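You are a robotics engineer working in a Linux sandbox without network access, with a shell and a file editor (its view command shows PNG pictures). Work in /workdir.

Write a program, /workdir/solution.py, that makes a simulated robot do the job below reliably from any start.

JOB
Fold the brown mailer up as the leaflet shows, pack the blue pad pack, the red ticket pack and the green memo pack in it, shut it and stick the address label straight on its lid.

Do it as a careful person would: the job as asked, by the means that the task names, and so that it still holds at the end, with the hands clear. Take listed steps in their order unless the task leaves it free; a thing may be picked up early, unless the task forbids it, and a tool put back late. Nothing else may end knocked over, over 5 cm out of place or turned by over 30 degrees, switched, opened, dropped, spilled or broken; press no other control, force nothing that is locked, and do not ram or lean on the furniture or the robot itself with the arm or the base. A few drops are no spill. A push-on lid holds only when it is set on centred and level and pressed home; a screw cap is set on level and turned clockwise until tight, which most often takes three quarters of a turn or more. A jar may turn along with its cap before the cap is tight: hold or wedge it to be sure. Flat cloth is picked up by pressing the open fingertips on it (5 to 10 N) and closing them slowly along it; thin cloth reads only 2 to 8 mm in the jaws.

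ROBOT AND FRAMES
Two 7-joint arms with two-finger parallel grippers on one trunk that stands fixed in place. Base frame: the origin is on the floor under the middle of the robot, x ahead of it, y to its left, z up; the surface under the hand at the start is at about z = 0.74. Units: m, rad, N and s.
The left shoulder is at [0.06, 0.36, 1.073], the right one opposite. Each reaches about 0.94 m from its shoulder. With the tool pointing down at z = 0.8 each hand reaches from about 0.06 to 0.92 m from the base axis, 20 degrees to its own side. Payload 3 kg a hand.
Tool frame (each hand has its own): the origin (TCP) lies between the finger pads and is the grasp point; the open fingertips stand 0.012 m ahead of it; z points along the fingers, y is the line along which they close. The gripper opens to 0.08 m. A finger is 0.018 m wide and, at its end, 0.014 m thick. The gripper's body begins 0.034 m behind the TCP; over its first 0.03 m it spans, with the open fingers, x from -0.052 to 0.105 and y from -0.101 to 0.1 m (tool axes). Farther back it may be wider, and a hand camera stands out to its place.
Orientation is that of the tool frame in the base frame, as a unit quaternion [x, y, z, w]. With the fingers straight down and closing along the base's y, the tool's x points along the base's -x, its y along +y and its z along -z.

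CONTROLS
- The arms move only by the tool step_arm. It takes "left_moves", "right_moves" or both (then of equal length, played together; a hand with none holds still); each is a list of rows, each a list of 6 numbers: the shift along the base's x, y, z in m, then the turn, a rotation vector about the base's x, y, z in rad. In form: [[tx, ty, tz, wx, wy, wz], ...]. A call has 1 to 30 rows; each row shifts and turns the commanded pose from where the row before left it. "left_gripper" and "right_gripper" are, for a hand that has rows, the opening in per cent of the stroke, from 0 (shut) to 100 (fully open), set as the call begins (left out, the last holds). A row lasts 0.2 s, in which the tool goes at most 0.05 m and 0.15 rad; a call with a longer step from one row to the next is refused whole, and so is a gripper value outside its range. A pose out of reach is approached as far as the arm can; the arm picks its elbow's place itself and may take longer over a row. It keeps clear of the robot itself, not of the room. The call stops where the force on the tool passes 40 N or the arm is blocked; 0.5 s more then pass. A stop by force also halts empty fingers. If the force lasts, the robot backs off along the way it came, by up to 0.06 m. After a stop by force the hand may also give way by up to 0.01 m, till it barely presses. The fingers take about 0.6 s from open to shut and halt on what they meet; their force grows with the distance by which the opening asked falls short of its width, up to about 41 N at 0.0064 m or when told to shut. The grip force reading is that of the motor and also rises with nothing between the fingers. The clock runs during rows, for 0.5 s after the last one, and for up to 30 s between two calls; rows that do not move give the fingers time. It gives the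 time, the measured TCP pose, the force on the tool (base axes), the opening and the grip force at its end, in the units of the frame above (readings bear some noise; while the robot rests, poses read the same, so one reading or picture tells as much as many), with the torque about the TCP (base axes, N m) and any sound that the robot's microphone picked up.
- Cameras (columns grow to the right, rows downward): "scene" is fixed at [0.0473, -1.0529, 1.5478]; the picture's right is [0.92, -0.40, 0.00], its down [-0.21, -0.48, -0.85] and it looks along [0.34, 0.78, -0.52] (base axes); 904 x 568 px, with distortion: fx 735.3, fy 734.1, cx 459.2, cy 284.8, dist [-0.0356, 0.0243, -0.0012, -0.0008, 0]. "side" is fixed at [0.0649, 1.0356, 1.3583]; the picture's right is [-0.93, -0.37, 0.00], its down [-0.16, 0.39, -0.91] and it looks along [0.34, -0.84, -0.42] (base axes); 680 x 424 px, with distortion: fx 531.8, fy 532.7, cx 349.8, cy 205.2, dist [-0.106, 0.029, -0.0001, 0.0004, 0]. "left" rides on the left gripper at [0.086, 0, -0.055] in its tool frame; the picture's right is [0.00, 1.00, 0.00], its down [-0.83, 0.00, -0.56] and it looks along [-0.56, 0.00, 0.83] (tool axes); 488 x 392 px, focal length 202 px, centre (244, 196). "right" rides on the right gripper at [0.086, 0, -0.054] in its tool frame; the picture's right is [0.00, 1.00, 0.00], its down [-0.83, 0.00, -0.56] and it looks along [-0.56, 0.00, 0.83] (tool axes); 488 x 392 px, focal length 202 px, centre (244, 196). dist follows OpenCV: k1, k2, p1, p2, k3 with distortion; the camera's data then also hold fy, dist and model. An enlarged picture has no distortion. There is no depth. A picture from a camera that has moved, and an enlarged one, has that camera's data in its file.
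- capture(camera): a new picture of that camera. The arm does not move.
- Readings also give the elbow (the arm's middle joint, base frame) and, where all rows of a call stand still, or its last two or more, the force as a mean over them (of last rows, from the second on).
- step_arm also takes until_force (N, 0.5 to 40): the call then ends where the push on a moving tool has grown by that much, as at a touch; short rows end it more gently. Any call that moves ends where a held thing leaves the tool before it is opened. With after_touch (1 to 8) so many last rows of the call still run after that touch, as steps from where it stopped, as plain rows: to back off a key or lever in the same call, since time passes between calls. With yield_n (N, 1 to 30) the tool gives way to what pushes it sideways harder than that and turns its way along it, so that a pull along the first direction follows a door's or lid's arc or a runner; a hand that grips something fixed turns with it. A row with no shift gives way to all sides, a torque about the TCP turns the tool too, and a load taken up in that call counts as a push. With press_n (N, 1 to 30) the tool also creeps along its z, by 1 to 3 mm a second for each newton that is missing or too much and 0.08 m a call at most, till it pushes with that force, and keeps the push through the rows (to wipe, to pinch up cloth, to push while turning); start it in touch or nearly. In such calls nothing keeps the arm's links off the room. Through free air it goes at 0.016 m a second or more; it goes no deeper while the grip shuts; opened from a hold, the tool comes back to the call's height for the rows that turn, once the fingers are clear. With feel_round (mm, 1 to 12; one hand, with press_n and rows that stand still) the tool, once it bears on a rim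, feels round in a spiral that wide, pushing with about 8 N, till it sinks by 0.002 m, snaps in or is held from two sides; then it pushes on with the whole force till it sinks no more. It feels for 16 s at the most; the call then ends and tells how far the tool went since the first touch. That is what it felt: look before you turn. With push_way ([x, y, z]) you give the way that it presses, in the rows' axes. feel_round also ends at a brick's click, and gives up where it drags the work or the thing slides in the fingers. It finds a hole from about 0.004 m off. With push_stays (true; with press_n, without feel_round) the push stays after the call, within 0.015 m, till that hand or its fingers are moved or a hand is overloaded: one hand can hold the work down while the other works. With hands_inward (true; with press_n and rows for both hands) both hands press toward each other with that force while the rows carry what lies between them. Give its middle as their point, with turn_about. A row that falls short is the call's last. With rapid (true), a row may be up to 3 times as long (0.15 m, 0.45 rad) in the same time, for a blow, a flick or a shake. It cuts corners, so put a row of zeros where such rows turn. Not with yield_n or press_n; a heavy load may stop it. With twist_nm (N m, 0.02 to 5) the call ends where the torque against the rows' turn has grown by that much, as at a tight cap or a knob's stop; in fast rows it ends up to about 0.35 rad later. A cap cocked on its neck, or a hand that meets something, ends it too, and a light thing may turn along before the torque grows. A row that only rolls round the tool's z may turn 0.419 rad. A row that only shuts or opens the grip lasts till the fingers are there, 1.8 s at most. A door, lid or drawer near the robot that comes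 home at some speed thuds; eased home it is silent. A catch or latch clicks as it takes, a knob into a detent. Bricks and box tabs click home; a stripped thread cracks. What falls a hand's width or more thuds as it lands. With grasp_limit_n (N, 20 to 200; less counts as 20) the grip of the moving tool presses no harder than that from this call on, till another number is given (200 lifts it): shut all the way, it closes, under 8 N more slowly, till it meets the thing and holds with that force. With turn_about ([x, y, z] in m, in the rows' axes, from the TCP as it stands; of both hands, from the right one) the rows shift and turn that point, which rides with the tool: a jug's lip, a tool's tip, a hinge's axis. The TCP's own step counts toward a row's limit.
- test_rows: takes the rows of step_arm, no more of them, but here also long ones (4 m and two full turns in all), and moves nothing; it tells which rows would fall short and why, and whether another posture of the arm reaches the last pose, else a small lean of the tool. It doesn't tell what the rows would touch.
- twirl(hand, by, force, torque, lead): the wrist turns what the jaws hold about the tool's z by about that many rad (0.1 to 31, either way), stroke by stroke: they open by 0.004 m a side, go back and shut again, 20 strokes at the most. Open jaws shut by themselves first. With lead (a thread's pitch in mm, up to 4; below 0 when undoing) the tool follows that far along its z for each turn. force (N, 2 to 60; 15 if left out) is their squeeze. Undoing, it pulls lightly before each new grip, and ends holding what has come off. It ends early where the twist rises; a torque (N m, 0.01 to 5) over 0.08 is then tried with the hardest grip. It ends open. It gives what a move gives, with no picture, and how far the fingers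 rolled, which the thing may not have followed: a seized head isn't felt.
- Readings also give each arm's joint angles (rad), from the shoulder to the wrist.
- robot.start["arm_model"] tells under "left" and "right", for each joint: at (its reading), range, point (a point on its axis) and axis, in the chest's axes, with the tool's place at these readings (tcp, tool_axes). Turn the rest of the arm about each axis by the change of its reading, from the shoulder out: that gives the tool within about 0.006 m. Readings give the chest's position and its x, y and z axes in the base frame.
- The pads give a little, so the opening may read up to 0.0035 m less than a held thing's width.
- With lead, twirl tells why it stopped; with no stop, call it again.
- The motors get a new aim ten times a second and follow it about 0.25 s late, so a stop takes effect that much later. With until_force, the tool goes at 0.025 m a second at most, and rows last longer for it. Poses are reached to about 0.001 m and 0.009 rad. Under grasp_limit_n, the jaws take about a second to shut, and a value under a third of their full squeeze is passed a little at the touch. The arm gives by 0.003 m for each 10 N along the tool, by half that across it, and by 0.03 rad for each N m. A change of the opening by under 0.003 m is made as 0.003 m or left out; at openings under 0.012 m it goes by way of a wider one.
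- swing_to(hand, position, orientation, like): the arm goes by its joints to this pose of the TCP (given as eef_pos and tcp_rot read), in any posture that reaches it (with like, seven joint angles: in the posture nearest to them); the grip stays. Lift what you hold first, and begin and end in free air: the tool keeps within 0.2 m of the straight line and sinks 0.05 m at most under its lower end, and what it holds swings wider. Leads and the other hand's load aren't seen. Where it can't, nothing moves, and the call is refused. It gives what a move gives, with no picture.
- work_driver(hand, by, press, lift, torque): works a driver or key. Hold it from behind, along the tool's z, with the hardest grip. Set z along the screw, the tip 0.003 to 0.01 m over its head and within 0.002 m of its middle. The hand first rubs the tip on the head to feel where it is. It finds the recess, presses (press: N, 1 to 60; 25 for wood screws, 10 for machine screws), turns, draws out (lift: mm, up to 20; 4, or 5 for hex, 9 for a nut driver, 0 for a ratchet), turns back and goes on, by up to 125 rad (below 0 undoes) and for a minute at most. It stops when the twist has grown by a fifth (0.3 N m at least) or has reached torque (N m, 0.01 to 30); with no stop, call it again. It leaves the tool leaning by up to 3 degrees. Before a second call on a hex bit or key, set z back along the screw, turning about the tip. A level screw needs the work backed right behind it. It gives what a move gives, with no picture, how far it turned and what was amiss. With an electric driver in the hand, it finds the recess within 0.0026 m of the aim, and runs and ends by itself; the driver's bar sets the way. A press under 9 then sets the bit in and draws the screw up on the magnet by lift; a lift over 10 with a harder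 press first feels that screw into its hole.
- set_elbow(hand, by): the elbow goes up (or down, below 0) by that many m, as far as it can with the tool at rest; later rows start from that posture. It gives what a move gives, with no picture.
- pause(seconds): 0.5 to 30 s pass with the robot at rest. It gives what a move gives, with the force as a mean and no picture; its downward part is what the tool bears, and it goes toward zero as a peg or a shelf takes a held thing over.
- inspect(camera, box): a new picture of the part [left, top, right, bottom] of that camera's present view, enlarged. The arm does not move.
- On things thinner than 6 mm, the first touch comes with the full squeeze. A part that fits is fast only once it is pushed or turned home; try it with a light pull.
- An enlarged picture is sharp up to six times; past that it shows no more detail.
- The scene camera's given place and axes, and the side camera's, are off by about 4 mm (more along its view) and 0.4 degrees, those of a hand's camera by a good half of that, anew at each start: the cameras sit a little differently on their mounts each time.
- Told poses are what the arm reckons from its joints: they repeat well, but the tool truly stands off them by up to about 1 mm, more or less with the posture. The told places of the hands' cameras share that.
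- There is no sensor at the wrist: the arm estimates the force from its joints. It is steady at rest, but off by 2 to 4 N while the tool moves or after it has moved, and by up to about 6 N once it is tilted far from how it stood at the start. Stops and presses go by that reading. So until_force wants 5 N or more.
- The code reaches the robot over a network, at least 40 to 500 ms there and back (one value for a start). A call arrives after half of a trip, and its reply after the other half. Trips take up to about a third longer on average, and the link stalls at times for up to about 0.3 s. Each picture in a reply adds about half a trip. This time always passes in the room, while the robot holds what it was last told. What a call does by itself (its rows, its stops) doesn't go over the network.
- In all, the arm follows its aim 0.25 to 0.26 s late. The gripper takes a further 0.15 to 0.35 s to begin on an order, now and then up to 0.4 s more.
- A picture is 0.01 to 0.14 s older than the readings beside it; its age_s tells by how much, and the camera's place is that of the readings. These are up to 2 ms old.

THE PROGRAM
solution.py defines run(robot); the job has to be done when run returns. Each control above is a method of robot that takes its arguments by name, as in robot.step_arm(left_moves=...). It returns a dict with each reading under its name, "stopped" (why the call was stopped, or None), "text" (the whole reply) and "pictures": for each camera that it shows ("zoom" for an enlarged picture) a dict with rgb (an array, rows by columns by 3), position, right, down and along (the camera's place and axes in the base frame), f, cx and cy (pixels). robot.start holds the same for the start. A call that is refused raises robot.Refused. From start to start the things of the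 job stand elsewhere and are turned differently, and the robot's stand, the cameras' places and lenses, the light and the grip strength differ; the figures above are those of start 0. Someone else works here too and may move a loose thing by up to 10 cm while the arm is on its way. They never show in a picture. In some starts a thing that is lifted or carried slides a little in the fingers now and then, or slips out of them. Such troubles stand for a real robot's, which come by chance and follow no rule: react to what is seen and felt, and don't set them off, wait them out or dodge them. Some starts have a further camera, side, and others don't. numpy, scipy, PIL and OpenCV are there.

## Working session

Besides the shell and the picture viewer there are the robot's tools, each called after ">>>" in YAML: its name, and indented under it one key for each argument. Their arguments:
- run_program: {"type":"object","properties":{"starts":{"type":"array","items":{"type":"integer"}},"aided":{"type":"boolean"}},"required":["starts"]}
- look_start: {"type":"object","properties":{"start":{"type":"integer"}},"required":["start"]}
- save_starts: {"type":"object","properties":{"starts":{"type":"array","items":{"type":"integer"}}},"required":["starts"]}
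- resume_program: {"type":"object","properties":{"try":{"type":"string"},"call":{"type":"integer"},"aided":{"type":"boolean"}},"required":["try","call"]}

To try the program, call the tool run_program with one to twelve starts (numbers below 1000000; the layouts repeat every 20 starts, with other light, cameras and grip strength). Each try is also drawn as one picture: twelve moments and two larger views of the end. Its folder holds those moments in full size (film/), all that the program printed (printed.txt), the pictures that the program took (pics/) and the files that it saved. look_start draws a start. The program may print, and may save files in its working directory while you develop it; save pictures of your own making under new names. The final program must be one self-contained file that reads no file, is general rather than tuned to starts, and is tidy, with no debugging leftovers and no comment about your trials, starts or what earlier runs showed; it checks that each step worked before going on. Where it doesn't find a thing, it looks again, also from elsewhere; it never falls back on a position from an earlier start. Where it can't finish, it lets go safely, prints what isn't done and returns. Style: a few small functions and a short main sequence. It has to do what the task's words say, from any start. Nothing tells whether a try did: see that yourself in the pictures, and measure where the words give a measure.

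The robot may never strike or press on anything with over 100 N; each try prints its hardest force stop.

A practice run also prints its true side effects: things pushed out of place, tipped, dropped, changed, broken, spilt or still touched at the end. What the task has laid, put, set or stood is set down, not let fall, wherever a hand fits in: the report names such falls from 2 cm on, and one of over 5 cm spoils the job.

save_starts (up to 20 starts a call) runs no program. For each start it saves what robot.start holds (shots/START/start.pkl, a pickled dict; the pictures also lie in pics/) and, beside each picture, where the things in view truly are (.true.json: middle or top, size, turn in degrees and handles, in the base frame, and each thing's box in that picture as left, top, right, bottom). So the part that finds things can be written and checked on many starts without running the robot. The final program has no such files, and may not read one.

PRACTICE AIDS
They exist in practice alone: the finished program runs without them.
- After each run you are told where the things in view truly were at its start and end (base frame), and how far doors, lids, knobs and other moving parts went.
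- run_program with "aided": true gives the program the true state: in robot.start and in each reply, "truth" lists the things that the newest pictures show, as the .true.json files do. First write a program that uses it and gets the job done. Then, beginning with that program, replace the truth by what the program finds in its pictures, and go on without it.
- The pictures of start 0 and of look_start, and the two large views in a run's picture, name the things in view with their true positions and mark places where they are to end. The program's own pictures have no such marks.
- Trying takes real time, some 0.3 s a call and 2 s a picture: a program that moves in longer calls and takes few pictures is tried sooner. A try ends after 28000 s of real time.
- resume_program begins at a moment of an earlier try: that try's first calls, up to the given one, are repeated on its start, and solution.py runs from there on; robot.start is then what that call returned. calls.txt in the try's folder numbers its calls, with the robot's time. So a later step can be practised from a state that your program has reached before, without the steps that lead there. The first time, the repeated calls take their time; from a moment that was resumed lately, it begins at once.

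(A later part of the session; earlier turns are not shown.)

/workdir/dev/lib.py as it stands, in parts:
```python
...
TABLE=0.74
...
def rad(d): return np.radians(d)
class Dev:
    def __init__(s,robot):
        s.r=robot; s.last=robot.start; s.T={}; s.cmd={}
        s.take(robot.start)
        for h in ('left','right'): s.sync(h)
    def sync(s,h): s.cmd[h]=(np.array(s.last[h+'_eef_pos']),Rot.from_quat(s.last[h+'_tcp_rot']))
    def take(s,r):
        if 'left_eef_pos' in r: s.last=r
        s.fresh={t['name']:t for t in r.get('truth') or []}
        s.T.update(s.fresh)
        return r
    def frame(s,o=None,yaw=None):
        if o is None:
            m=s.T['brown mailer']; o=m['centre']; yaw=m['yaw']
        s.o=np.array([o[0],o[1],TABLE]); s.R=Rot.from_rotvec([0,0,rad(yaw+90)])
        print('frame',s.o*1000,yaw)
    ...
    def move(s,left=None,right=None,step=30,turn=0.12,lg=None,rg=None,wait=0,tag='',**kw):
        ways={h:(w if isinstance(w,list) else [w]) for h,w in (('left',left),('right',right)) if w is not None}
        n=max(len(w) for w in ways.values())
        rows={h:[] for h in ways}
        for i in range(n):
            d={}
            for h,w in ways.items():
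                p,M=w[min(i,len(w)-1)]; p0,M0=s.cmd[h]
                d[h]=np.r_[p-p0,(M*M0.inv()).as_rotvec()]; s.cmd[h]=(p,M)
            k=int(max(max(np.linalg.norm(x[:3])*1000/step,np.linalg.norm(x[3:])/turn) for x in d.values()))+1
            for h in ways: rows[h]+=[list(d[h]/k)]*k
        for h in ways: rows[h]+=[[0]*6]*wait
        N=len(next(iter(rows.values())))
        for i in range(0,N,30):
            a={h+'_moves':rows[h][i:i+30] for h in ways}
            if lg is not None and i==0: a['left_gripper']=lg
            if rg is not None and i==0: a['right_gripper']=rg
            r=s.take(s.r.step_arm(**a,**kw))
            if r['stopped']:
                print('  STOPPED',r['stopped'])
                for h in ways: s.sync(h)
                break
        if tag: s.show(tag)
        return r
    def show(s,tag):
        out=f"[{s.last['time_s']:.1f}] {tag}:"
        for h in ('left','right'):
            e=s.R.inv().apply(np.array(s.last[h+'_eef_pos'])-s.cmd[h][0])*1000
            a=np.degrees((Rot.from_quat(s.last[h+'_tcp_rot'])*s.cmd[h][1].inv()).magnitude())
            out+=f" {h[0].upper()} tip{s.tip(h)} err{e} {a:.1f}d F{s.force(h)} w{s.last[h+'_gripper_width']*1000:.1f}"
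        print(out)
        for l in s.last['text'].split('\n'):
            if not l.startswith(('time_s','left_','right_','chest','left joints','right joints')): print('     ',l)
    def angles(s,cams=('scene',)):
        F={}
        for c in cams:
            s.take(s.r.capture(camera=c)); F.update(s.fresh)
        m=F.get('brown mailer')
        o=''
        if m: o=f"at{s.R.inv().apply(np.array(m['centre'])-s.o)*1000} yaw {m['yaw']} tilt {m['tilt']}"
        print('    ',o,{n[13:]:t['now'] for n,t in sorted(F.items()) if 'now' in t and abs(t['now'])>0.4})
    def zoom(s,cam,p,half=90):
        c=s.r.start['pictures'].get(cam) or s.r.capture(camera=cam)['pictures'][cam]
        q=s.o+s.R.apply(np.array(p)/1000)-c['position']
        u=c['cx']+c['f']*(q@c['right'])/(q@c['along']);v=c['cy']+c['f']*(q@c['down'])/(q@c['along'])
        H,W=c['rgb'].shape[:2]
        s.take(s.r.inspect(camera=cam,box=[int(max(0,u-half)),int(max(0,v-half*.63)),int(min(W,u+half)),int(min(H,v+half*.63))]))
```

>>> run_program:
  starts: [18]
  aided: true

```text
start 18: the program ran to its end; ended at 32 s after 25 calls; force stops 1, the hardest at 168 N; side effects: mailer left side is still touched; picture: runs/004_start18/film.png
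truly, at the start (base frame, m): brown mailer middle [0.395, -0.028, 0.741], turned -95.0 degrees; blue pad pack middle [0.601, 0.227, 0.748], turned -161.0 degrees; brown mailer inside top [0.399, -0.029, 0.743], turned -95.0 degrees; red ticket pack middle [0.578, 0.139, 0.748], turned 178.0 degrees; green memo pack middle [0.365, 0.236, 0.748], turned -151.0 degrees; address label middle [0.562, -0.269, 0.816], turned -122.0 degrees; label feeder middle [0.606, -0.298, 0.777], turned -122.0 degrees; brown mailer right lid wing middle [0.558, -0.14, 0.741], turned to 0.0 degrees (shut 90.0, open 0.0); brown mailer right back ear middle [0.472, -0.138, 0.741], turned to 0.0 degrees (shut 90.0, open 0.0); brown mailer tuck flap middle [0.648, -0.049, 0.741], turned to -0.0 degrees (shut 90.0, open 0.0); brown mailer lid middle [0.567, -0.043, 0.741], turned to -0.0 degrees (shut 90.0, open 0.0); brown mailer left inner wall middle [0.411, 0.167, 0.741], turned to -0.0 degrees (shut 90.0, open 0.0); brown mailer back wall middle [0.482, -0.036, 0.741], turned to -0.0 degrees (shut 90.0, open 0.0); brown mailer left wall top middle [0.408, 0.129, 0.741], turned to -0.0 degrees (shut 90.0, open 0.0); brown mailer right wall top middle [0.382, -0.186, 0.741], turned to -0.0 degrees (shut 90.0, open 0.0); brown mailer right outer wall middle [0.385, -0.147, 0.741], turned to -0.0 degrees (shut 90.0, open 0.0)
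truly, at the end (base frame, m): brown mailer middle [0.395, -0.028, 0.742], turned -95.0 degrees; blue pad pack middle [0.601, 0.227, 0.748], turned -161.0 degrees; brown mailer inside top [0.399, -0.028, 0.743], turned -95.0 degrees; red ticket pack middle [0.578, 0.139, 0.748], turned 178.0 degrees; green memo pack middle [0.365, 0.236, 0.748], turned -151.0 degrees; address label middle [0.562, -0.269, 0.816], turned -122.0 degrees; brown mailer left outer wall middle [0.405, 0.091, 0.741], turned to -0.0 degrees (shut 90.0, open 0.0); brown mailer left back ear middle [0.489, 0.068, 0.742], turned to 0.0 degrees (shut 90.0, open 0.0); brown mailer back wall middle [0.482, -0.035, 0.742], turned to -0.0 degrees (shut 90.0, open 0.0); brown mailer front wall middle [0.309, -0.021, 0.742], turned to 0.9 degrees (shut 90.0, open 0.0); brown mailer right front ear middle [0.302, -0.124, 0.742], turned to -0.0 degrees (shut 90.0, open 0.0); brown mailer left wall top middle [0.408, 0.129, 0.742], turned to 1.0 degrees (shut 90.0, open 0.0); brown mailer left front ear middle [0.318, 0.081, 0.742], turned to 0.2 degrees (shut 90.0, open 0.0); brown mailer left inner wall middle [0.411, 0.167, 0.742], turned to -0.0 degrees (shut 90.0, open 0.0); brown mailer left lid wing middle [0.574, 0.056, 0.742], turned to 0.0 degrees (shut 90.0, open 0.0); brown mailer lid middle [0.567, -0.042, 0.741], turned to 0.0 degrees (shut 90.0, open 0.0)
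truly, parts that move: brown mailer right lid wing turns from 90 (shut) to 0 (open) degrees: 0 at the start, 0 to 0 on the way, 0 at the end; brown mailer right back ear turns from 90 (shut) to 0 (open) degrees: 0 at the start, 0 to 0 on the way, 0 at the end; brown mailer tuck flap turns from 90 (shut) to 0 (open) degrees: -0 at the start, -0 to -0 on the way, -0 at the end; brown mailer lid turns from 90 (shut) to 0 (open) degrees: -0 at the start, -0 to -0 on the way, 0 at the end; brown mailer left inner wall turns from 90 (shut) to 0 (open) degrees: -0 at the start, -0 to -0 on the way, -0 at the end; brown mailer back wall turns from 90 (shut) to 0 (open) degrees: -0 at the start, -0 to -0 on the way, -0 at the end; brown mailer left wall top turns from 90 (shut) to 0 (open) degrees: -0 at the start, -0 to 1 on the way, 1 at the end; brown mailer right wall top turns from 90 (shut) to 0 (open) degrees: -0 at the start, -0 to -0 on the way, -0 at the end
dest at 168 N
     at[0. 0. 2.] yaw -95.0 tilt 0 {'left wall top': 1.0}
[15.5] in 134: L tip[25.6 45.2 17.5] err[ 0.6 -0.9 -3. ] 1.8d F[-0.7 -1.1 14.5] w0.0 R tip[-135.   -30.6   -3.8] err[-1.  -0.6  0.2] 0.2d F[-0.7 -1.   0.2] w0.0
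      stops so far: 1, the hardest at 168 N
[16.8] in 132: L tip[25.7 45.2 17.5] err[ 0.7 -0.8 -3. ] 1.8d F[-0.8 -1.1 14.4] w0.0 R tip[-133.4  -30.3   -3.8] err[-1.4 -0.3  0.2] 0.2d F[ 0.2 -1.3 -0.1] w0.0
      stops so far: 1, the hardest at 168 N
[18.2] in 131: L tip[25.7 45.2 17.5] err[ 0.7 -0.8 -3. ] 1.8d F[-0.7 -1.1 14.5] w0.0 R tip[-132.5  -30.4   -3.8] err[-1.4 -0.5  0.2] 0.2d F[ 0.1 -0.6  0.4] w0.0
      stops so far: 1, the hardest at 168 N
[19.5] in 130: L tip[25.7 45.2 17.5] err[ 0.7 -0.8 -3. ] 1.8d F[-0.8 -1.1 14.4] w0.0 R tip[-131.5  -30.3   -3.4] err[-1.5 -0.4  0.6] 0.2d F[-0.6 -1.9  0.6] w0.0
      stops so far: 1, the hardest at 168 N
[20.8] in 129: L tip[25.7 45.2 17.5] err[ 0.7 -0.8 -3. ] 1.8d F[-0.8 -1.  14.4] w0.0 R tip[-130.6  -30.6   -3.8] err[-1.6 -0.6  0.2] 0.2d F[-1.9 -1.2  0.9] w0.0
      stops so far: 1, the hardest at 168 N
[22.6] up 5: L tip[25.7 45.2 17.5] err[ 0.7 -0.8 -3. ] 1.8d F[-0.5 -0.7 14.5] w0.0 R tip[-130.6  -30.7    2.3] err[-1.3 -0.7  0.2] 0.2d F[-0.4 -1.3 -0.6] w0.0
      stops so far: 1, the hardest at 168 N
     at[0. 0. 2.] yaw -95.0 tilt 0 {'front wall': 0.8, 'left wall top': 1.0}
[24.5] up 10: L tip[25.7 45.2 17.5] err[ 0.7 -0.8 -3. ] 1.8d F[-0.7 -1.1 14.6] w0.0 R tip[-129.8  -30.7    8.9] err[-1.3 -0.7  0.7] 0.2d F[-0.7 -0.3 -0.4] w0.0
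      stops so far: 1, the hardest at 168 N
     at[0. 0. 2.] yaw -95.0 tilt 0 {'front wall': 0.9, 'left wall top': 1.0}
[26.7] up 20: L tip[25.7 45.2 17.5] err[ 0.7 -0.8 -3. ] 1.8d F[-0.6 -0.9 14.7] w0.0 R tip[-127.1  -30.7   20.4] err[-1.7 -0.7  0.5] 0.2d F[-0.4 -0.3 -1. ] w0.0
      stops so far: 1, the hardest at 168 N
     at[0. 0. 2.] yaw -95.0 tilt 0 {'front wall': 0.9, 'left wall top': 1.0}
[29.0] up 30: L tip[25.7 45.2 17.5] err[ 0.7 -0.8 -3. ] 1.8d F[-0.6 -0.9 14.5] w0.0 R tip[-121.1  -30.8   31.5] err[-0.8 -0.9  0.5] 0.2d F[-1.2 -1.3 -0.6] w0.0
      stops so far: 1, the hardest at 168 N
     at[0. 0. 2.] yaw -95.0 tilt 0 {'front wall': 0.9, 'left wall top': 1.0}
[31.6] away: L tip[25.7 45.2 17.5] err[ 0.7 -0.8 -3. ] 1.8d F[-0.7 -0.9 14.5] w0.0 R tip[-150.9  -31.4   40.9] err[-0.9 -1.4  0.9] 0.2d F[-1.1 -1.2  1. ] w0.0
      stops so far: 1, the hardest at 168 N
     at[0. 0. 2.] yaw -95.0 tilt 0 {'front wall': 0.9, 'left wall top': 1.0}
```

```bash
cd /workdir; head -30 runs/004_start18/printed.txt
```

```text
frame [395. -28. 740.] -95.0
[5.5] over: L tip[24.7 44.6 59.5] err[-0.3 -0.5 -0.4] 0.3d F[ 0.  -0.1 -0.5] w0.0 R tip[-150.9  -30.6   80.4] err[-0.9 -0.7  0.4] 0.2d F[-0.2 -1.5  0.7] w0.0
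  STOPPED stopped in row 2 (left hand): the force on the tool passed its limit at 168 N (the readings are from after the stop); the commanded pose is now the measured one
[6.8] near: L tip[25.  45.3 20.7] err[0. 0. 0.] 0.0d F[-1.8  0.4  1.3] w0.0 R tip[-150.9  -30.5   80.4] err[-0.9 -0.6  0.4] 0.2d F[-0.4 -0.5 -0.2] w0.0
      stops so far: 1, the hardest at 168 N
      stopped in row 2 (left hand): the force on the tool passed its limit at 168 N (the readings are from after the stop); the commanded pose is now the measured one
  STOPPED stopped in row 2 (left hand): the force on the tool changed by as much as was asked; the commanded pose now lies on the row's line, as far along as the tool got
[8.0] touch: L tip[25.2 45.8 20.7] err[0. 0. 0.] 0.0d F[-1.  -0.2  0.3] w0.0 R tip[-150.9  -30.5   80.4] err[-0.9 -0.6  0.4] 0.2d F[-1.5 -1.8  0.6] w0.0
      stops so far: 1, the hardest at 168 N
      stopped in row 2 (left hand): the force on the tool changed by as much as was asked; the commanded pose now lies on the row's line, as far along as the tool got
[9.3] again: L tip[25.3 45.5 20.9] err[ 0.1 -0.2  0.2] 0.2d F[-1.   0.2  0.8] w0.0 R tip[-150.9  -30.5   80.4] err[-0.9 -0.6  0.4] 0.2d F[-1.2 -2.8  0.4] w0.0
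      stops so far: 1, the hardest at 168 N
[11.8] press: L tip[25.6 45.1 17.4] err[ 0.6 -1.  -3.1] 1.8d F[ 0.8 -1.5 15.6] w0.0 R tip[-151.   -30.7   80.4] err[-1.  -0.7  0.4] 0.2d F[-1.2 -2.8  0.5] w0.0
      stops so far: 1, the hardest at 168 N
[13.3] right down: L tip[25.4 45.  17.3] err[ 0.4 -1.1 -3.2] 1.9d F[ 0.8 -2.1 15.3] w0.0 R tip[-137.8  -30.3  -10.1] err[-0.8 -0.3 -0.1] 0.2d F[ 0.3 -1.5  0.8] w0.0
      stops so far: 1, the hardest at 168 N
     at[0. 0. 2.] yaw -95.0 tilt 0 {'left wall top': 1.0}
[15.5] in 134: L tip[25.6 45.2 17.5] err[ 0.6 -0.9 -3. ] 1.8d F[-0.7 -1.1 14.5] w0.0 R tip[-135.   -30.6   -3.8] err[-1.  -0.6  0.2] 0.2d F[-0.7 -1.   0.2] w0.0
      stops so far: 1, the hardest at 168 N
[16.8] in 132: L tip[25.7 45.2 17.5] err[ 0.7 -0.8 -3. ] 1.8d F[-0.8 -1.1 14.4] w0.0 R tip[-133.4  -30.3   -3.8] err[-1.4 -0.3  0.2] 0.2d F[ 0.2 -1.3 -0.1] w0.0
      stops so far: 1, the hardest at 168 N
[18.2] in 131: L tip[25.7 45.2 17.5] err[ 0.7 -0.8 -3. ] 1.8d F[-0.7 -1.1 14.5] w0.0 R tip[-132.5  -30.4   -3.8] err[-1.4 -0.5  0.2] 0.2d F[ 0.1 -0.6  0.4] w0.0
      stops so far: 1, the hardest at 168 N
[19.5] in 130: L tip[25.7 45.2 17.5] err[ 0.7 -0.8 -3. ] 1.8d F[-0.8 -1.1 14.4] w0.0 R tip[-131.5  -30.3   -3.4] err[-1.5 -0.4  0.6] 0.2d F[-0.6 -1.9  0.6] w0.0
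      stops so far: 1, the hardest at 168 N
[20.8] in 129: L tip[25.7 45.2 17.5] err[ 0.7 -0.8 -3. ] 1.8d F[-0.8 -1.  14.4] w0.0 R tip[-130.6  -30.6   -3.8] err[-1.6 -0.6  0.2] 0.2d F[-1.9 -1.2  0.9] w0.0
      stops so far: 1, the hardest at 168 N
[22.6] up 5: L tip[25.7 45.2 17.5] err[ 0.7 -0.8 -3. ] 1.8d F[-0.5 -0.7 14.5] w0.0 R tip[-130.6  -30.7    2.3] err[-1.3 -0.7  0.2] 0.2d F[-0.4 -1.3 -0.6] w0.0
      stops so far: 1, the hardest at 168 N
     at[0. 0. 2.] yaw -95.0 tilt 0 {'front wall': 0.8, 'left wall top': 1.0}
```

View /workdir/runs/004_start18/film.png

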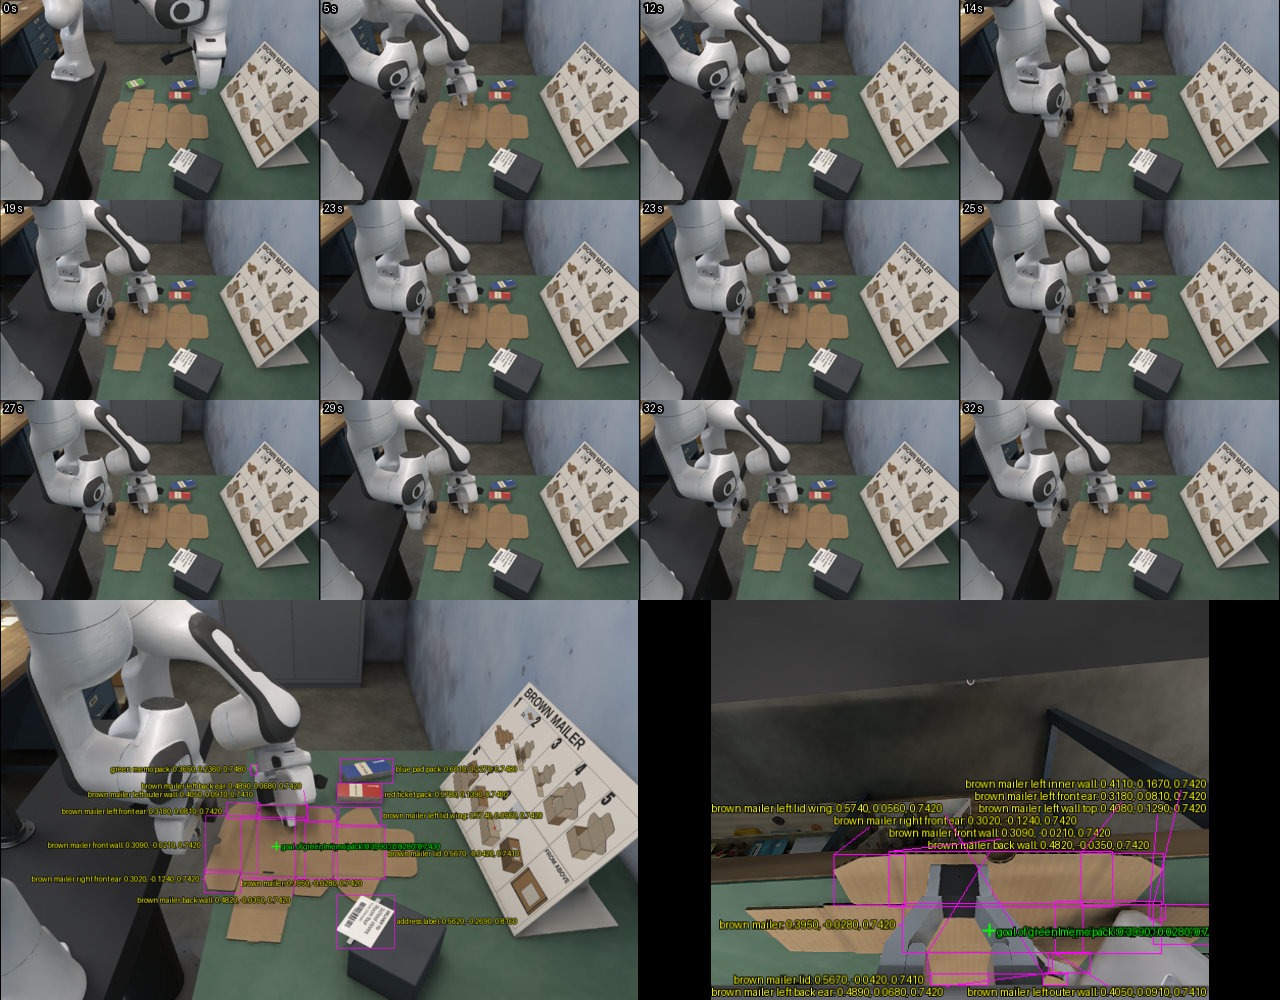

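```bash
cd /workdir; python3 - <<'EOF'
s=open('dev/lib.py').read()
s=s.replace("class Dev:","""BODY=np.array([(x,y,z) for x,y,z in [(sx*a,sy*b,c) for sx in(-1,1) for sy in(-1,1) for a,b,c in((14,96,-34),(20,102,-42),(30,104,-105))]]
  +[(-52,y,z) for y in(-25,25) for z in(-44,-84)]+[(x,y,z) for y in(-15,15) for x,z in((90,-47),(106,-66))])/1000
def lowest(p,M): return (p+M.apply(BODY))[:,2].min()-TABLE
class Dev:""")
s=s.replace("p0,M0=s.cmd[h]\n","p0,M0=s.cmd[h]\n                assert lowest(p,M)>0.004 or s.free,('body low',h,tag,lowest(p,M))\n")
s=s.replace("s.r=robot;","s.r=robot; s.free=False;")
s=s.replace("'left joints','right joints')","'left joints','right joints','stops so far','stopped in')")
open('dev/lib.py','w').write(s)
EOF
cat > dev/e1.py <<'EOF'
def run(robot):
    d=Dev(robot); d.frame()
    P=d.pose
    zl=(-0.3,0,-1); xl=(1,0,0)
    d.move(left=P((-60,200,200)),right=P((-150,-130,200)),lg=0,rg=0)
    d.move(left=P((0,150,150),zl,(0,1,0)))
    d.move(left=P((30,10,60),zl,xl),right=P((-150,-30,80)),tag='over')
    d.move(left=P((30,10,12),zl,xl),tag='near')
    d.move(left=P((30,10,0),zl,xl),until_force=6,step=4,tag='touch')
    d.move(left=d.cmd['left'],wait=8,press_n=20,push_way=[0,0,-1],push_stays=True,tag='press')
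    d.move(right=P((-137,-30,-4)),tag='right down')
    d.angles()
    for r in (130,129,128,127,126):
        d.move(right=P((-r,-30,-4)),step=4,wait=2,tag=f'in {r}')
    d.zoom('scene',(-100,-30,0))
    for a in (5,10,20,30):
        c,s=np.cos(rad(a)),np.sin(rad(a))
        d.move(right=P((-51.6-71*c+5-9,-30,-4+70*s)),step=4,wait=2,tag=f'up {a}')
        d.angles()
    d.zoom('scene',(-100,-30,0))
    d.move(right=P((-150,-30,30)),step=10,wait=2,tag='away')
    d.angles()
    robot.pause(seconds=5)
    d.angles()
EOF
cat dev/lib.py dev/e1.py > solution.py
```

```text
(no output)
```

>>> run_program:
  starts: [18]
  aided: true

```text
start 18: the program ran to its end; ended at 42 s after 27 calls; force stops 0; side effects: mailer is still touched; picture: runs/005_start18/film.png
truly, at the start (base frame, m): brown mailer middle [0.395, -0.028, 0.741], turned -95.0 degrees; blue pad pack middle [0.601, 0.227, 0.748], turned -161.0 degrees; brown mailer inside top [0.399, -0.029, 0.743], turned -95.0 degrees; red ticket pack middle [0.578, 0.139, 0.748], turned 178.0 degrees; green memo pack middle [0.365, 0.236, 0.748], turned -151.0 degrees; address label middle [0.562, -0.269, 0.816], turned -122.0 degrees; label feeder middle [0.606, -0.298, 0.777], turned -122.0 degrees; brown mailer right lid wing middle [0.558, -0.14, 0.741], turned to 0.0 degrees (shut 90.0, open 0.0); brown mailer right back ear middle [0.472, -0.138, 0.741], turned to 0.0 degrees (shut 90.0, open 0.0); brown mailer tuck flap middle [0.648, -0.049, 0.741], turned to -0.0 degrees (shut 90.0, open 0.0); brown mailer lid middle [0.567, -0.043, 0.741], turned to -0.0 degrees (shut 90.0, open 0.0); brown mailer left inner wall middle [0.411, 0.167, 0.741], turned to -0.0 degrees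 (shut 90.0, open 0.0); brown mailer back wall middle [0.482, -0.036, 0.741], turned to -0.0 degrees (shut 90.0, open 0.0); brown mailer left wall top middle [0.408, 0.129, 0.741], turned to -0.0 degrees (shut 90.0, open 0.0); brown mailer right wall top middle [0.382, -0.186, 0.741], turned to -0.0 degrees (shut 90.0, open 0.0); brown mailer right outer wall middle [0.385, -0.147, 0.741], turned to -0.0 degrees (shut 90.0, open 0.0)
truly, at the end (base frame, m): brown mailer middle [0.399, -0.03, 0.741], turned -94.0 degrees; blue pad pack middle [0.601, 0.227, 0.748], turned -161.0 degrees; brown mailer inside top [0.403, -0.03, 0.743], turned -94.0 degrees; red ticket pack middle [0.578, 0.139, 0.748], turned 178.0 degrees; green memo pack middle [0.365, 0.236, 0.748], turned -151.0 degrees; address label middle [0.562, -0.269, 0.816], turned -122.0 degrees; brown mailer back wall middle [0.486, -0.037, 0.741], turned to 0.0 degrees (shut 90.0, open 0.0); brown mailer front wall middle [0.313, -0.023, 0.745], turned to 5.2 degrees (shut 90.0, open 0.0); brown mailer left back ear middle [0.492, 0.066, 0.742], turned to 0.0 degrees (shut 90.0, open 0.0); brown mailer right front ear middle [0.306, -0.126, 0.745], turned to -0.0 degrees (shut 90.0, open 0.0); brown mailer left outer wall middle [0.408, 0.089, 0.742], turned to 0.6 degrees (shut 90.0, open 0.0); brown mailer right back ear middle [0.477, -0.139, 0.742], turned to 0.0 degrees (shut 90.0, open 0.0); brown mailer right outer wall middle [0.39, -0.149, 0.742], turned to 0.5 degrees (shut 90.0, open 0.0); brown mailer lid middle [0.571, -0.043, 0.742], turned to 0.1 degrees (shut 90.0, open 0.0); brown mailer left front ear middle [0.322, 0.079, 0.745], turned to -0.0 degrees (shut 90.0, open 0.0); brown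 mailer left wall top middle [0.411, 0.127, 0.742], turned to -0.0 degrees (shut 90.0, open 0.0)
truly, parts that move: brown mailer right lid wing turns from 90 (shut) to 0 (open) degrees: 0 at the start, 0 to 0 on the way, 0 at the end; brown mailer right back ear turns from 90 (shut) to 0 (open) degrees: 0 at the start, 0 to 0 on the way, 0 at the end; brown mailer tuck flap turns from 90 (shut) to 0 (open) degrees: -0 at the start, -0 to -0 on the way, -0 at the end; brown mailer lid turns from 90 (shut) to 0 (open) degrees: -0 at the start, -0 to 0.1 on the way, 0.1 at the end; brown mailer left inner wall turns from 90 (shut) to 0 (open) degrees: -0 at the start, -0 to -0 on the way, -0 at the end; brown mailer back wall turns from 90 (shut) to 0 (open) degrees: -0 at the start, -0 to 2.4 on the way, 0 at the end; brown mailer left wall top turns from 90 (shut) to 0 (open) degrees: -0 at the start, -0 to -0 on the way, -0 at the end; brown mailer right wall top turns from 90 (shut) to 0 (open) degrees: -0 at the start, -0 to -0 on the way, -0 at the end
9 10.   5.6] err[ 0.1 -0.2 -0.3] 0.1d F[-6.3  5.  20.3] w0.0 R tip[-151.   -30.7   79.2] err[-1.  -0.7 -0.8] 0.2d F[-0.3 -0.4  0.9] w0.0
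[17.4] right down: L tip[31.5  9.8  5.5] err[ 0.7 -0.4 -0.4] 0.1d F[-5.6  2.8 19.7] w0.0 R tip[-137.6  -31.1   -5. ] err[-0.6 -1.1 -1. ] 0.2d F[-1.3 -0.7  0.5] w0.0
     at[ 1.1 -0.9  1. ] yaw -95.0 tilt 0 {}
[19.3] in 130: L tip[31.5  9.8  5.5] err[ 0.7 -0.4 -0.4] 0.1d F[-5.1  3.6 19.6] w0.0 R tip[-131.1  -31.2   -4.5] err[-1.1 -1.1 -0.5] 0.2d F[-1.3 -2.2  0.7] w0.0
[20.6] in 129: L tip[31.5  9.7  5.5] err[ 0.7 -0.5 -0.4] 0.1d F[-5.2  3.6 19.8] w0.0 R tip[-130.1  -31.3   -4.6] err[-1.1 -1.3 -0.6] 0.2d F[-0.8 -1.3  0.5] w0.0
[21.9] in 128: L tip[31.6  9.7  5.5] err[ 0.8 -0.5 -0.4] 0.2d F[-4.7  3.3 19.4] w0.0 R tip[-129.6  -31.1   -4.5] err[-1.6 -1.1 -0.5] 0.2d F[-3.3 -1.6  0.2] w0.0
[23.2] in 127: L tip[32.4  9.2  5.6] err[ 1.6 -1.  -0.3] 0.3d F[-3.4  2.7 18.7] w0.0 R tip[-129.1  -31.3   -4.5] err[-2.1 -1.3 -0.5] 0.3d F[-4.7 -2.1  1.8] w0.0
[24.6] in 126: L tip[32.6  9.1  5.5] err[ 1.8 -1.  -0.4] 0.3d F[-4.5  2.7 21.2] w0.0 R tip[-128.8  -31.4   -4.5] err[-2.8 -1.3 -0.5] 0.3d F[-5.2 -2.   1.4] w0.0
[26.4] up 5: L tip[32.8  9.1  5.4] err[ 2.  -1.  -0.5] 0.4d F[-3.8  2.2 20.8] w0.0 R tip[-128.4  -31.2    1.3] err[-2.  -1.1 -0.8] 0.3d F[-3.2 -1.6 -2. ] w0.0
     at[ 2.2 -1.8  1. ] yaw -95.0 tilt 0 {'front wall': 3.7}
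[28.2] up 10: L tip[32.9  9.1  5.4] err[ 2.1 -1.  -0.5] 0.4d F[-3.3  2.  20.6] w0.0 R tip[-127.7  -31.4    6.1] err[-2.1 -1.3 -2.1] 0.4d F[-4.2 -2.1  0.2] w0.0
     at[ 2.2 -1.8  2. ] yaw -95.0 tilt 0 {'front wall': 7.6}
[30.5] up 20: L tip[33.8  9.   6. ] err[ 3.  -1.1  0.1] 0.5d F[-1.3  2.1 20.8] w0.0 R tip[-125.4  -31.6   18. ] err[-3.  -1.5 -1.9] 0.4d F[-7.  -1.5 -1.8] w0.0
     at[ 3.2 -1.7  3. ] yaw -94.0 tilt 2 {'back wall': 1.9, 'front wall': 12.5}
[32.7] up 30: L tip[34.8  9.1  6. ] err[ 4.  -1.1  0.1] 0.6d F[ 0.8  1.6 19.6] w0.0 R tip[-120.7  -32.1   29.6] err[-3.6 -2.  -1.4] 0.5d F[-7.4 -3.   0.9] w0.0
     at[ 4.2 -1.6  4. ] yaw -94.0 tilt 2 {'back wall': 2.4, 'front wall': 21.2, 'left outer wall': 0.6, 'right outer wall': 0.6}
[35.3] away: L tip[34.9  9.2  5.3] err[ 4.  -1.  -0.6] 0.7d F[ 0.7  2.7 21.3] w0.0 R tip[-151.   -31.2   28.8] err[-1.  -1.2 -1.2] 0.2d F[ 0.6 -1.5  0.4] w0.0
     at[ 4.2 -1.6  1. ] yaw -94.0 tilt 0 {'front wall': 5.2, 'left outer wall': 0.6, 'right outer wall': 0.5}
     at[ 4.2 -1.6  1. ] yaw -94.0 tilt 0 {'front wall': 5.2, 'left outer wall': 0.6, 'right outer wall': 0.5}
```

```bash
cd /workdir; cat > dev/e1.py <<'EOF'
def run(robot):
    d=Dev(robot); d.frame()
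    P=d.pose
    zl=(-0.45,0,-1); xl=(1,0,0)
    d.move(left=P((-60,200,200)),right=P((-150,-130,200)),lg=0,rg=0)
    d.move(left=P((0,150,150),zl,(0,1,0)))
    zr=(0.3,0,-1)
    d.move(left=P((5,10,60),zl,xl),right=P((-150,-30,80),zr),tag='over')
    d.move(left=P((5,10,14),zl,xl),tag='near')
    d.move(left=P((5,10,0),zl,xl),until_force=6,step=4,tag='touch')
    d.move(left=d.cmd['left'],wait=8,press_n=25,push_way=[0,0,-1],push_stays=True,tag='press')
    d.angles(); d.frame()
    def edge(a,r=66):
        return P((-51.6-r*np.cos(rad(a)),-30,1.5+r*np.sin(rad(a))),zr,at=(-9,0,9))
    d.move(right=edge(0,78),tag='right down')
    d.move(right=edge(0,66),step=4,wait=2,tag='in')
    d.move(right=[edge(a) for a in range(5,46,5)],step=10,wait=2,tag='45')
    d.angles()
    prev=45
    for top in (60,75,90,100):
        d.move(right=[edge(a,60) for a in range(prev,top+1,5)],step=10,wait=2,tag=f'{top}')
        d.angles()
        d.move(right=[edge(a,60) for a in range(top,top-46,-5)],step=10,wait=2,tag=f'back')
        d.angles()
        prev=top-45
    robot.pause(seconds=20)
    d.angles()
EOF
cat dev/lib.py dev/e1.py > solution.py
```

```text
(no output)
```

>>> run_program:
  starts: [18]
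  aided: true

```text
start 18: the program ran to its end; ended at 71 s after 29 calls; force stops 0; side effects: mailer is still touched; mailer front is still touched; picture: runs/006_start18/film.png
truly, at the start (base frame, m): brown mailer middle [0.395, -0.028, 0.741], turned -95.0 degrees; blue pad pack middle [0.601, 0.227, 0.748], turned -161.0 degrees; brown mailer inside top [0.399, -0.029, 0.743], turned -95.0 degrees; red ticket pack middle [0.578, 0.139, 0.748], turned 178.0 degrees; green memo pack middle [0.365, 0.236, 0.748], turned -151.0 degrees; address label middle [0.562, -0.269, 0.816], turned -122.0 degrees; label feeder middle [0.606, -0.298, 0.777], turned -122.0 degrees; brown mailer right lid wing middle [0.558, -0.14, 0.741], turned to 0.0 degrees (shut 90.0, open 0.0); brown mailer right back ear middle [0.472, -0.138, 0.741], turned to 0.0 degrees (shut 90.0, open 0.0); brown mailer tuck flap middle [0.648, -0.049, 0.741], turned to -0.0 degrees (shut 90.0, open 0.0); brown mailer lid middle [0.567, -0.043, 0.741], turned to -0.0 degrees (shut 90.0, open 0.0); brown mailer left inner wall middle [0.411, 0.167, 0.741], turned to -0.0 degrees (shut 90.0, open 0.0); brown mailer back wall middle [0.482, -0.036, 0.741], turned to -0.0 degrees (shut 90.0, open 0.0); brown mailer left wall top middle [0.408, 0.129, 0.741], turned to -0.0 degrees (shut 90.0, open 0.0); brown mailer right wall top middle [0.382, -0.186, 0.741], turned to -0.0 degrees (shut 90.0, open 0.0); brown mailer right outer wall middle [0.385, -0.147, 0.741], turned to -0.0 degrees (shut 90.0, open 0.0)
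truly, at the end (base frame, m): brown mailer middle [0.399, -0.03, 0.741], turned -94.0 degrees; blue pad pack middle [0.601, 0.227, 0.748], turned -161.0 degrees; brown mailer inside top [0.403, -0.031, 0.743], turned -94.0 degrees; red ticket pack middle [0.578, 0.139, 0.748], turned 178.0 degrees; green memo pack middle [0.365, 0.236, 0.748], turned -151.0 degrees; address label middle [0.562, -0.269, 0.816], turned -122.0 degrees; brown mailer front wall middle [0.324, -0.024, 0.767], turned to 46.3 degrees (shut 90.0, open 0.0); brown mailer back wall middle [0.486, -0.037, 0.741], turned to 0.0 degrees (shut 90.0, open 0.0); brown mailer right front ear middle [0.317, -0.127, 0.766], turned to 0.0 degrees (shut 90.0, open 0.0); brown mailer left outer wall middle [0.409, 0.088, 0.742], turned to 0.0 degrees (shut 90.0, open 0.0); brown mailer left back ear middle [0.493, 0.066, 0.742], turned to 0.0 degrees (shut 90.0, open 0.0); brown mailer left front ear middle [0.333, 0.078, 0.766], turned to 0.0 degrees (shut 90.0, open 0.0); brown mailer right outer wall middle [0.39, -0.149, 0.742], turned to 0.0 degrees (shut 90.0, open 0.0); brown mailer right back ear middle [0.477, -0.139, 0.742], turned to 0.0 degrees (shut 90.0, open 0.0); brown mailer left wall top middle [0.412, 0.127, 0.742], turned to -0.0 degrees (shut 90.0, open 0.0); brown mailer lid middle [0.571, -0.043, 0.741], turned to -0.0 degrees (shut 90.0, open 0.0)
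truly, parts that move: brown mailer right lid wing turns from 90 (shut) to 0 (open) degrees: 0 at the start, 0 to 0 on the way, 0 at the end; brown mailer right back ear turns from 90 (shut) to 0 (open) degrees: 0 at the start, 0 to 0 on the way, 0 at the end; brown mailer tuck flap turns from 90 (shut) to 0 (open) degrees: -0 at the start, -0 to -0 on the way, -0 at the end; brown mailer lid turns from 90 (shut) to 0 (open) degrees: -0 at the start, -0 to -0 on the way, -0 at the end; brown mailer left inner wall turns from 90 (shut) to 0 (open) degrees: -0 at the start, -0 to -0 on the way, -0 at the end; brown mailer back wall turns from 90 (shut) to 0 (open) degrees: -0 at the start, -0 to -0 on the way, 0 at the end; brown mailer left wall top turns from 90 (shut) to 0 (open) degrees: -0 at the start, -0 to -0 on the way, -0 at the end; brown mailer right wall top turns from 90 (shut) to 0 (open) degrees: -0 at the start, -0 to -0 on the way, -0 at the end

frame [395. -28. 740.] -95.0
[17.4] right down: L tip[5.6 9.7 6.3] err[ 0.  -0.1 -0.5] 0.2d F[-7.6  4.4 24.6] w0.0 R tip[-136.8  -31.2   -4.3] err[ 0.6 -1.1 -0.3] 0.3d F[-1.   0.   0.4] w0.0
[19.3] in: L tip[7.8 9.1 6.6] err[ 2.1 -0.6 -0.2] 0.5d F[-3.8  3.2 25.3] w0.0 R tip[-127.   -31.5   -4.3] err[-1.5 -1.5 -0.3] 0.5d F[-6.8 -3.2  1.5] w0.0
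[22.2] 45: L tip[9.1 8.6 6.4] err[ 3.4 -1.1 -0.4] 0.5d F[-0.6  2.4 24.2] w0.0 R tip[-107.2  -31.6   43.1] err[-1.1 -1.6  0.4] 0.4d F[-5.9 -0.9  1.7] w0.0
     at[ 4.2 -1.6  1. ] yaw -94.0 tilt 0 {'front wall': 43.2}
[24.4] 60: L tip[9.5 8.6 6.6] err[ 3.8 -1.1 -0.2] 0.6d F[ 0.2  1.5 23.9] w0.0 R tip[-89.9 -30.7  47.7] err[-0.5 -0.6 -0.3] 0.3d F[-3.6  1.   0. ] w0.0
     at[ 4.2 -1.6  1. ] yaw -94.0 tilt 0 {'front wall': 58.5}
[27.9] back: L tip[9.5 8.6 6.6] err[ 3.8 -1.1 -0.2] 0.6d F[ 0.1  1.9 24. ] w0.0 R tip[-117.3  -31.3   11.6] err[ 0.  -1.2  0. ] 0.3d F[-0.3 -0.8  1. ] w0.0
     at[ 4.2 -1.6  1. ] yaw -94.0 tilt 0 {'front wall': 28.1}
[31.9] 75: L tip[9.5 8.6 6.6] err[ 3.8 -1.1 -0.2] 0.6d F[ 0.2  1.7 23.9] w0.0 R tip[-75.3 -31.1  53.7] err[-0.4 -1.1 -0.3] 0.3d F[-3.6 -0.7  0.9] w0.0
     at[ 4.2 -1.6  1. ] yaw -94.0 tilt 0 {'front wall': 71.6}
[35.4] back: L tip[9.5 8.5 6.6] err[ 3.8 -1.2 -0.2] 0.6d F[ 0.2  1.9 24.1] w0.0 R tip[-110.9  -31.7   26. ] err[ 0.5 -1.7 -0. ] 0.3d F[ 0.7 -0.4  1. ] w0.0
     at[ 4.2 -1.6  1. ] yaw -94.0 tilt 0 {'front wall': 35.5}
[39.4] 90: L tip[9.5 8.5 6.6] err[ 3.8 -1.2 -0.2] 0.6d F[ 0.3  1.7 23.8] w0.0 R tip[-59.4 -31.1  55.6] err[-0.  -1.1 -0.4] 0.3d F[-3.1 -0.1  0. ] w0.0
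     at[ 4.2 -1.6  1. ] yaw -94.0 tilt 0 {'front wall': 87.1}
[42.8] back: L tip[9.5 8.5 6.6] err[ 3.8 -1.2 -0.2] 0.6d F[ 0.4  1.5 24. ] w0.0 R tip[-101.7  -31.6   38.1] err[ 0.1 -1.6 -0.4] 0.3d F[ 0.8 -0.7  0.4] w0.0
     at[ 4.2 -1.6  1. ] yaw -94.0 tilt 0 {'front wall': 46.4}
[46.1] 100: L tip[9.5 8.5 6.6] err[ 3.8 -1.2 -0.2] 0.6d F[ 0.5  1.4 23.8] w0.0 R tip[-59.8 -30.5  56. ] err[-10.8  -0.4   0.9] 0.3d F[-4.4 -0.8  0.1] w0.0
      right hand out of reach, approached as far as the arm can: row 11 (row 11: the arm would meet the other arm; short by 0.005 m and 0.0 rad)
     at[ 4.2 -1.6  1. ] yaw -94.0 tilt 0 {'front wall': 86.6}
[49.5] back: L tip[9.5 8.5 6.6] err[ 3.8 -1.2 -0.2] 0.6d F[ 0.3  1.4 24. ] w0.0 R tip[-103.9  -31.6   46. ] err[-10.   -1.6   0.8] 0.3d F[ 0.4 -1.  -0.2] w0.0
     at[ 4.2 -1.6  1. ] yaw -94.0 tilt 0 {'front wall': 46.3}
     at[ 4.2 -1.6  1. ] yaw -94.0 tilt 0 {'front wall': 46.3}
```

```bash
cd /workdir; cat $(ls -d runs/* | tail -1)/printed.txt | head -16
```

```text
frame [395. -28. 740.] -95.0
[10.5] over: L tip[ 5.5  9.6 60.1] err[ 0.5 -0.5  0.2] 0.3d F[0.8 0.2 0. ] w0.0 R tip[-149.3  -30.5   79.8] err[ 0.7 -0.4 -0.2] 0.3d F[-0.7 -1.   1.2] w0.0
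[11.6] near: L tip[ 5.3  9.8 14.3] err[ 0.3 -0.2  0.4] 0.4d F[-0.4 -0.8 -1.3] w0.0 R tip[-149.5  -30.8   79.7] err[ 0.5 -0.7 -0.3] 0.3d F[-0.8 -1.3 -0.2] w0.0
  STOPPED stopped in row 4 (left hand): the force on the tool changed by as much as was asked; the commanded pose now lies on the row's line, as far along as the tool got
[13.2] touch: L tip[5.6 9.8 6.8] err[0. 0. 0.] 0.0d F[ 0.6 -1.3 -0.8] w0.0 R tip[-149.4  -30.8   79.7] err[ 0.6 -0.7 -0.3] 0.3d F[-0.7 -1.3 -0.3] w0.0
[15.7] press: L tip[5.6 9.7 6.3] err[ 0.  -0.1 -0.5] 0.2d F[-7.6  5.1 24.8] w0.0 R tip[-149.8  -30.7   79.8] err[ 0.2 -0.7 -0.2] 0.3d F[-0.6 -1.2 -0.3] w0.0
     at[0. 0. 1.] yaw -95.0 tilt 0 {}
frame [395. -28. 740.] -95.0
[17.4] right down: L tip[5.6 9.7 6.3] err[ 0.  -0.1 -0.5] 0.2d F[-7.6  4.4 24.6] w0.0 R tip[-136.8  -31.2   -4.3] err[ 0.6 -1.1 -0.3] 0.3d F[-1.   0.   0.4] w0.0
[19.3] in: L tip[7.8 9.1 6.6] err[ 2.1 -0.6 -0.2] 0.5d F[-3.8  3.2 25.3] w0.0 R tip[-127.   -31.5   -4.3] err[-1.5 -1.5 -0.3] 0.5d F[-6.8 -3.2  1.5] w0.0
[22.2] 45: L tip[9.1 8.6 6.4] err[ 3.4 -1.1 -0.4] 0.5d F[-0.6  2.4 24.2] w0.0 R tip[-107.2  -31.6   43.1] err[-1.1 -1.6  0.4] 0.4d F[-5.9 -0.9  1.7] w0.0
     at[ 4.2 -1.6  1. ] yaw -94.0 tilt 0 {'front wall': 43.2}
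[24.4] 60: L tip[9.5 8.6 6.6] err[ 3.8 -1.1 -0.2] 0.6d F[ 0.2  1.5 23.9] w0.0 R tip[-89.9 -30.7  47.7] err[-0.5 -0.6 -0.3] 0.3d F[-3.6  1.   0. ] w0.0
     at[ 4.2 -1.6  1. ] yaw -94.0 tilt 0 {'front wall': 58.5}
[27.9] back: L tip[9.5 8.6 6.6] err[ 3.8 -1.1 -0.2] 0.6d F[ 0.1  1.9 24. ] w0.0 R tip[-117.3  -31.3   11.6] err[ 0.  -1.2  0. ] 0.3d F[-0.3 -0.8  1. ] w0.0
     at[ 4.2 -1.6  1. ] yaw -94.0 tilt 0 {'front wall': 28.1}
```

```bash
cd /workdir; python3 - <<'EOF'
s=open('dev/lib.py').read()
s=s.replace("""            if r['stopped']:
                print('  STOPPED',r['stopped'])""","""            if 'out of reach' in r['text']:
                print('  SHORT',[l for l in r['text'].split('\\n') if 'out of reach' in l])
                for h in ways: s.sync(h)
                break
            if r['stopped']:
                print('  STOPPED',r['stopped'][:90])""")
s=s.replace("'stops so far','stopped in')","'stops so far','stopped in','left hand out','right hand out')")
s=s.replace("""        s.take(robot.start)
""","""        s.take(robot.start)
        if 'left_eef_pos' not in robot.start or robot.start['time_s']>0:
            s.take(robot.pause(seconds=0.5)); s.take(robot.capture(camera='scene'))
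""")
s=s.replace("c=s.r.start['pictures'].get(cam) or s.r.capture(camera=cam)['pictures'][cam]","c=s.cams.get(cam) or s.r.capture(camera=cam)['pictures'][cam]")
s=s.replace("s.free=False;","s.free=False; s.cams={};")
s=s.replace("        s.fresh={","        s.cams.update(r.get('pictures') or {})\n        s.fresh={")
open('dev/lib.py','w').write(s)
EOF
cat > dev/e1.py <<'EOF'
def run(robot):
    d=Dev(robot); d.frame()
    P=d.pose
    zl=(-0.45,0,-1); xl=(1,0,0)
    d.move(left=P((10,10,120),zl,xl),right=P((-140,-30,120),(0.3,0,-1)))
    d.move(left=P((100,200,200),x=(0,1,0)),right=P((-140,-30,120),(0.3,0,-1),(0,-1,0)),rg=30,tag='apart')
    def wall(a,r,lean=None):
        b=rad(a if lean is None else lean)
        return P((-51.6-r*np.cos(rad(a)),-35,1.5+r*np.sin(rad(a))),(np.cos(b),0,-np.sin(b)),(0,-1,0))
    d.free=True
    d.move(right=wall(47,90),tag='ready')
    d.move(right=wall(47,54),step=10,tag='round')
    d.move(right=d.cmd['right'],rg=0,wait=5,tag='pinch')
    d.angles()
    for top,back in ((70,70),(90,90),(110,60),(125,70)):
        d.move(right=[wall(a,54) for a in np.linspace(prev if top>70 else 47,top,6)],step=10,wait=2,tag=f'{top}')
        d.angles()
        prev=top
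        if back!=top:
            d.move(right=[wall(a,54) for a in np.linspace(top,back,6)],step=10,wait=2,tag=f'back')
            d.move(right=d.cmd['right'],rg=40,wait=5)
            d.angles()
            d.move(right=d.cmd['right'],rg=0,wait=5)
            prev=back
    d.move(right=d.cmd['right'],rg=40,wait=5)
    d.move(right=wall(70,100),step=10)
    d.angles(); d.frame()
    # left pins the lid as a backstop, right pushes the wall down with shut fingers
    d.move(left=P((150,10,100),zl,(0,1,0)),right=P((-110,-30,120)),rg=0)
    d.move(left=P((150,10,14),zl,xl),tag='near')
    d.move(left=P((150,10,0),zl,xl),until_force=6,step=4,tag='touch')
    d.move(left=d.cmd['left'],wait=8,press_n=25,push_way=[0,0,-1],push_stays=True,tag='press')
    def edge(a,r=55):
        return P((-51.6-r*np.cos(rad(a))-1.5*np.sin(rad(a)),-30,1.5+r*np.sin(rad(a))-1.5*np.cos(rad(a))),at=(-8,0,11))
    prev=60
    for top in (135,150,160,170):
        d.move(right=[edge(a) for a in range(prev,top+1,5)],step=10,wait=2,tag=f'{top}')
        d.angles()
        d.move(right=[edge(a) for a in range(top,top-86,-5)],step=10,wait=2,tag=f'back')
        d.angles()
        prev=top-85
EOF
cat dev/lib.py dev/e1.py > solution.py
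```

```text
(no output)
```

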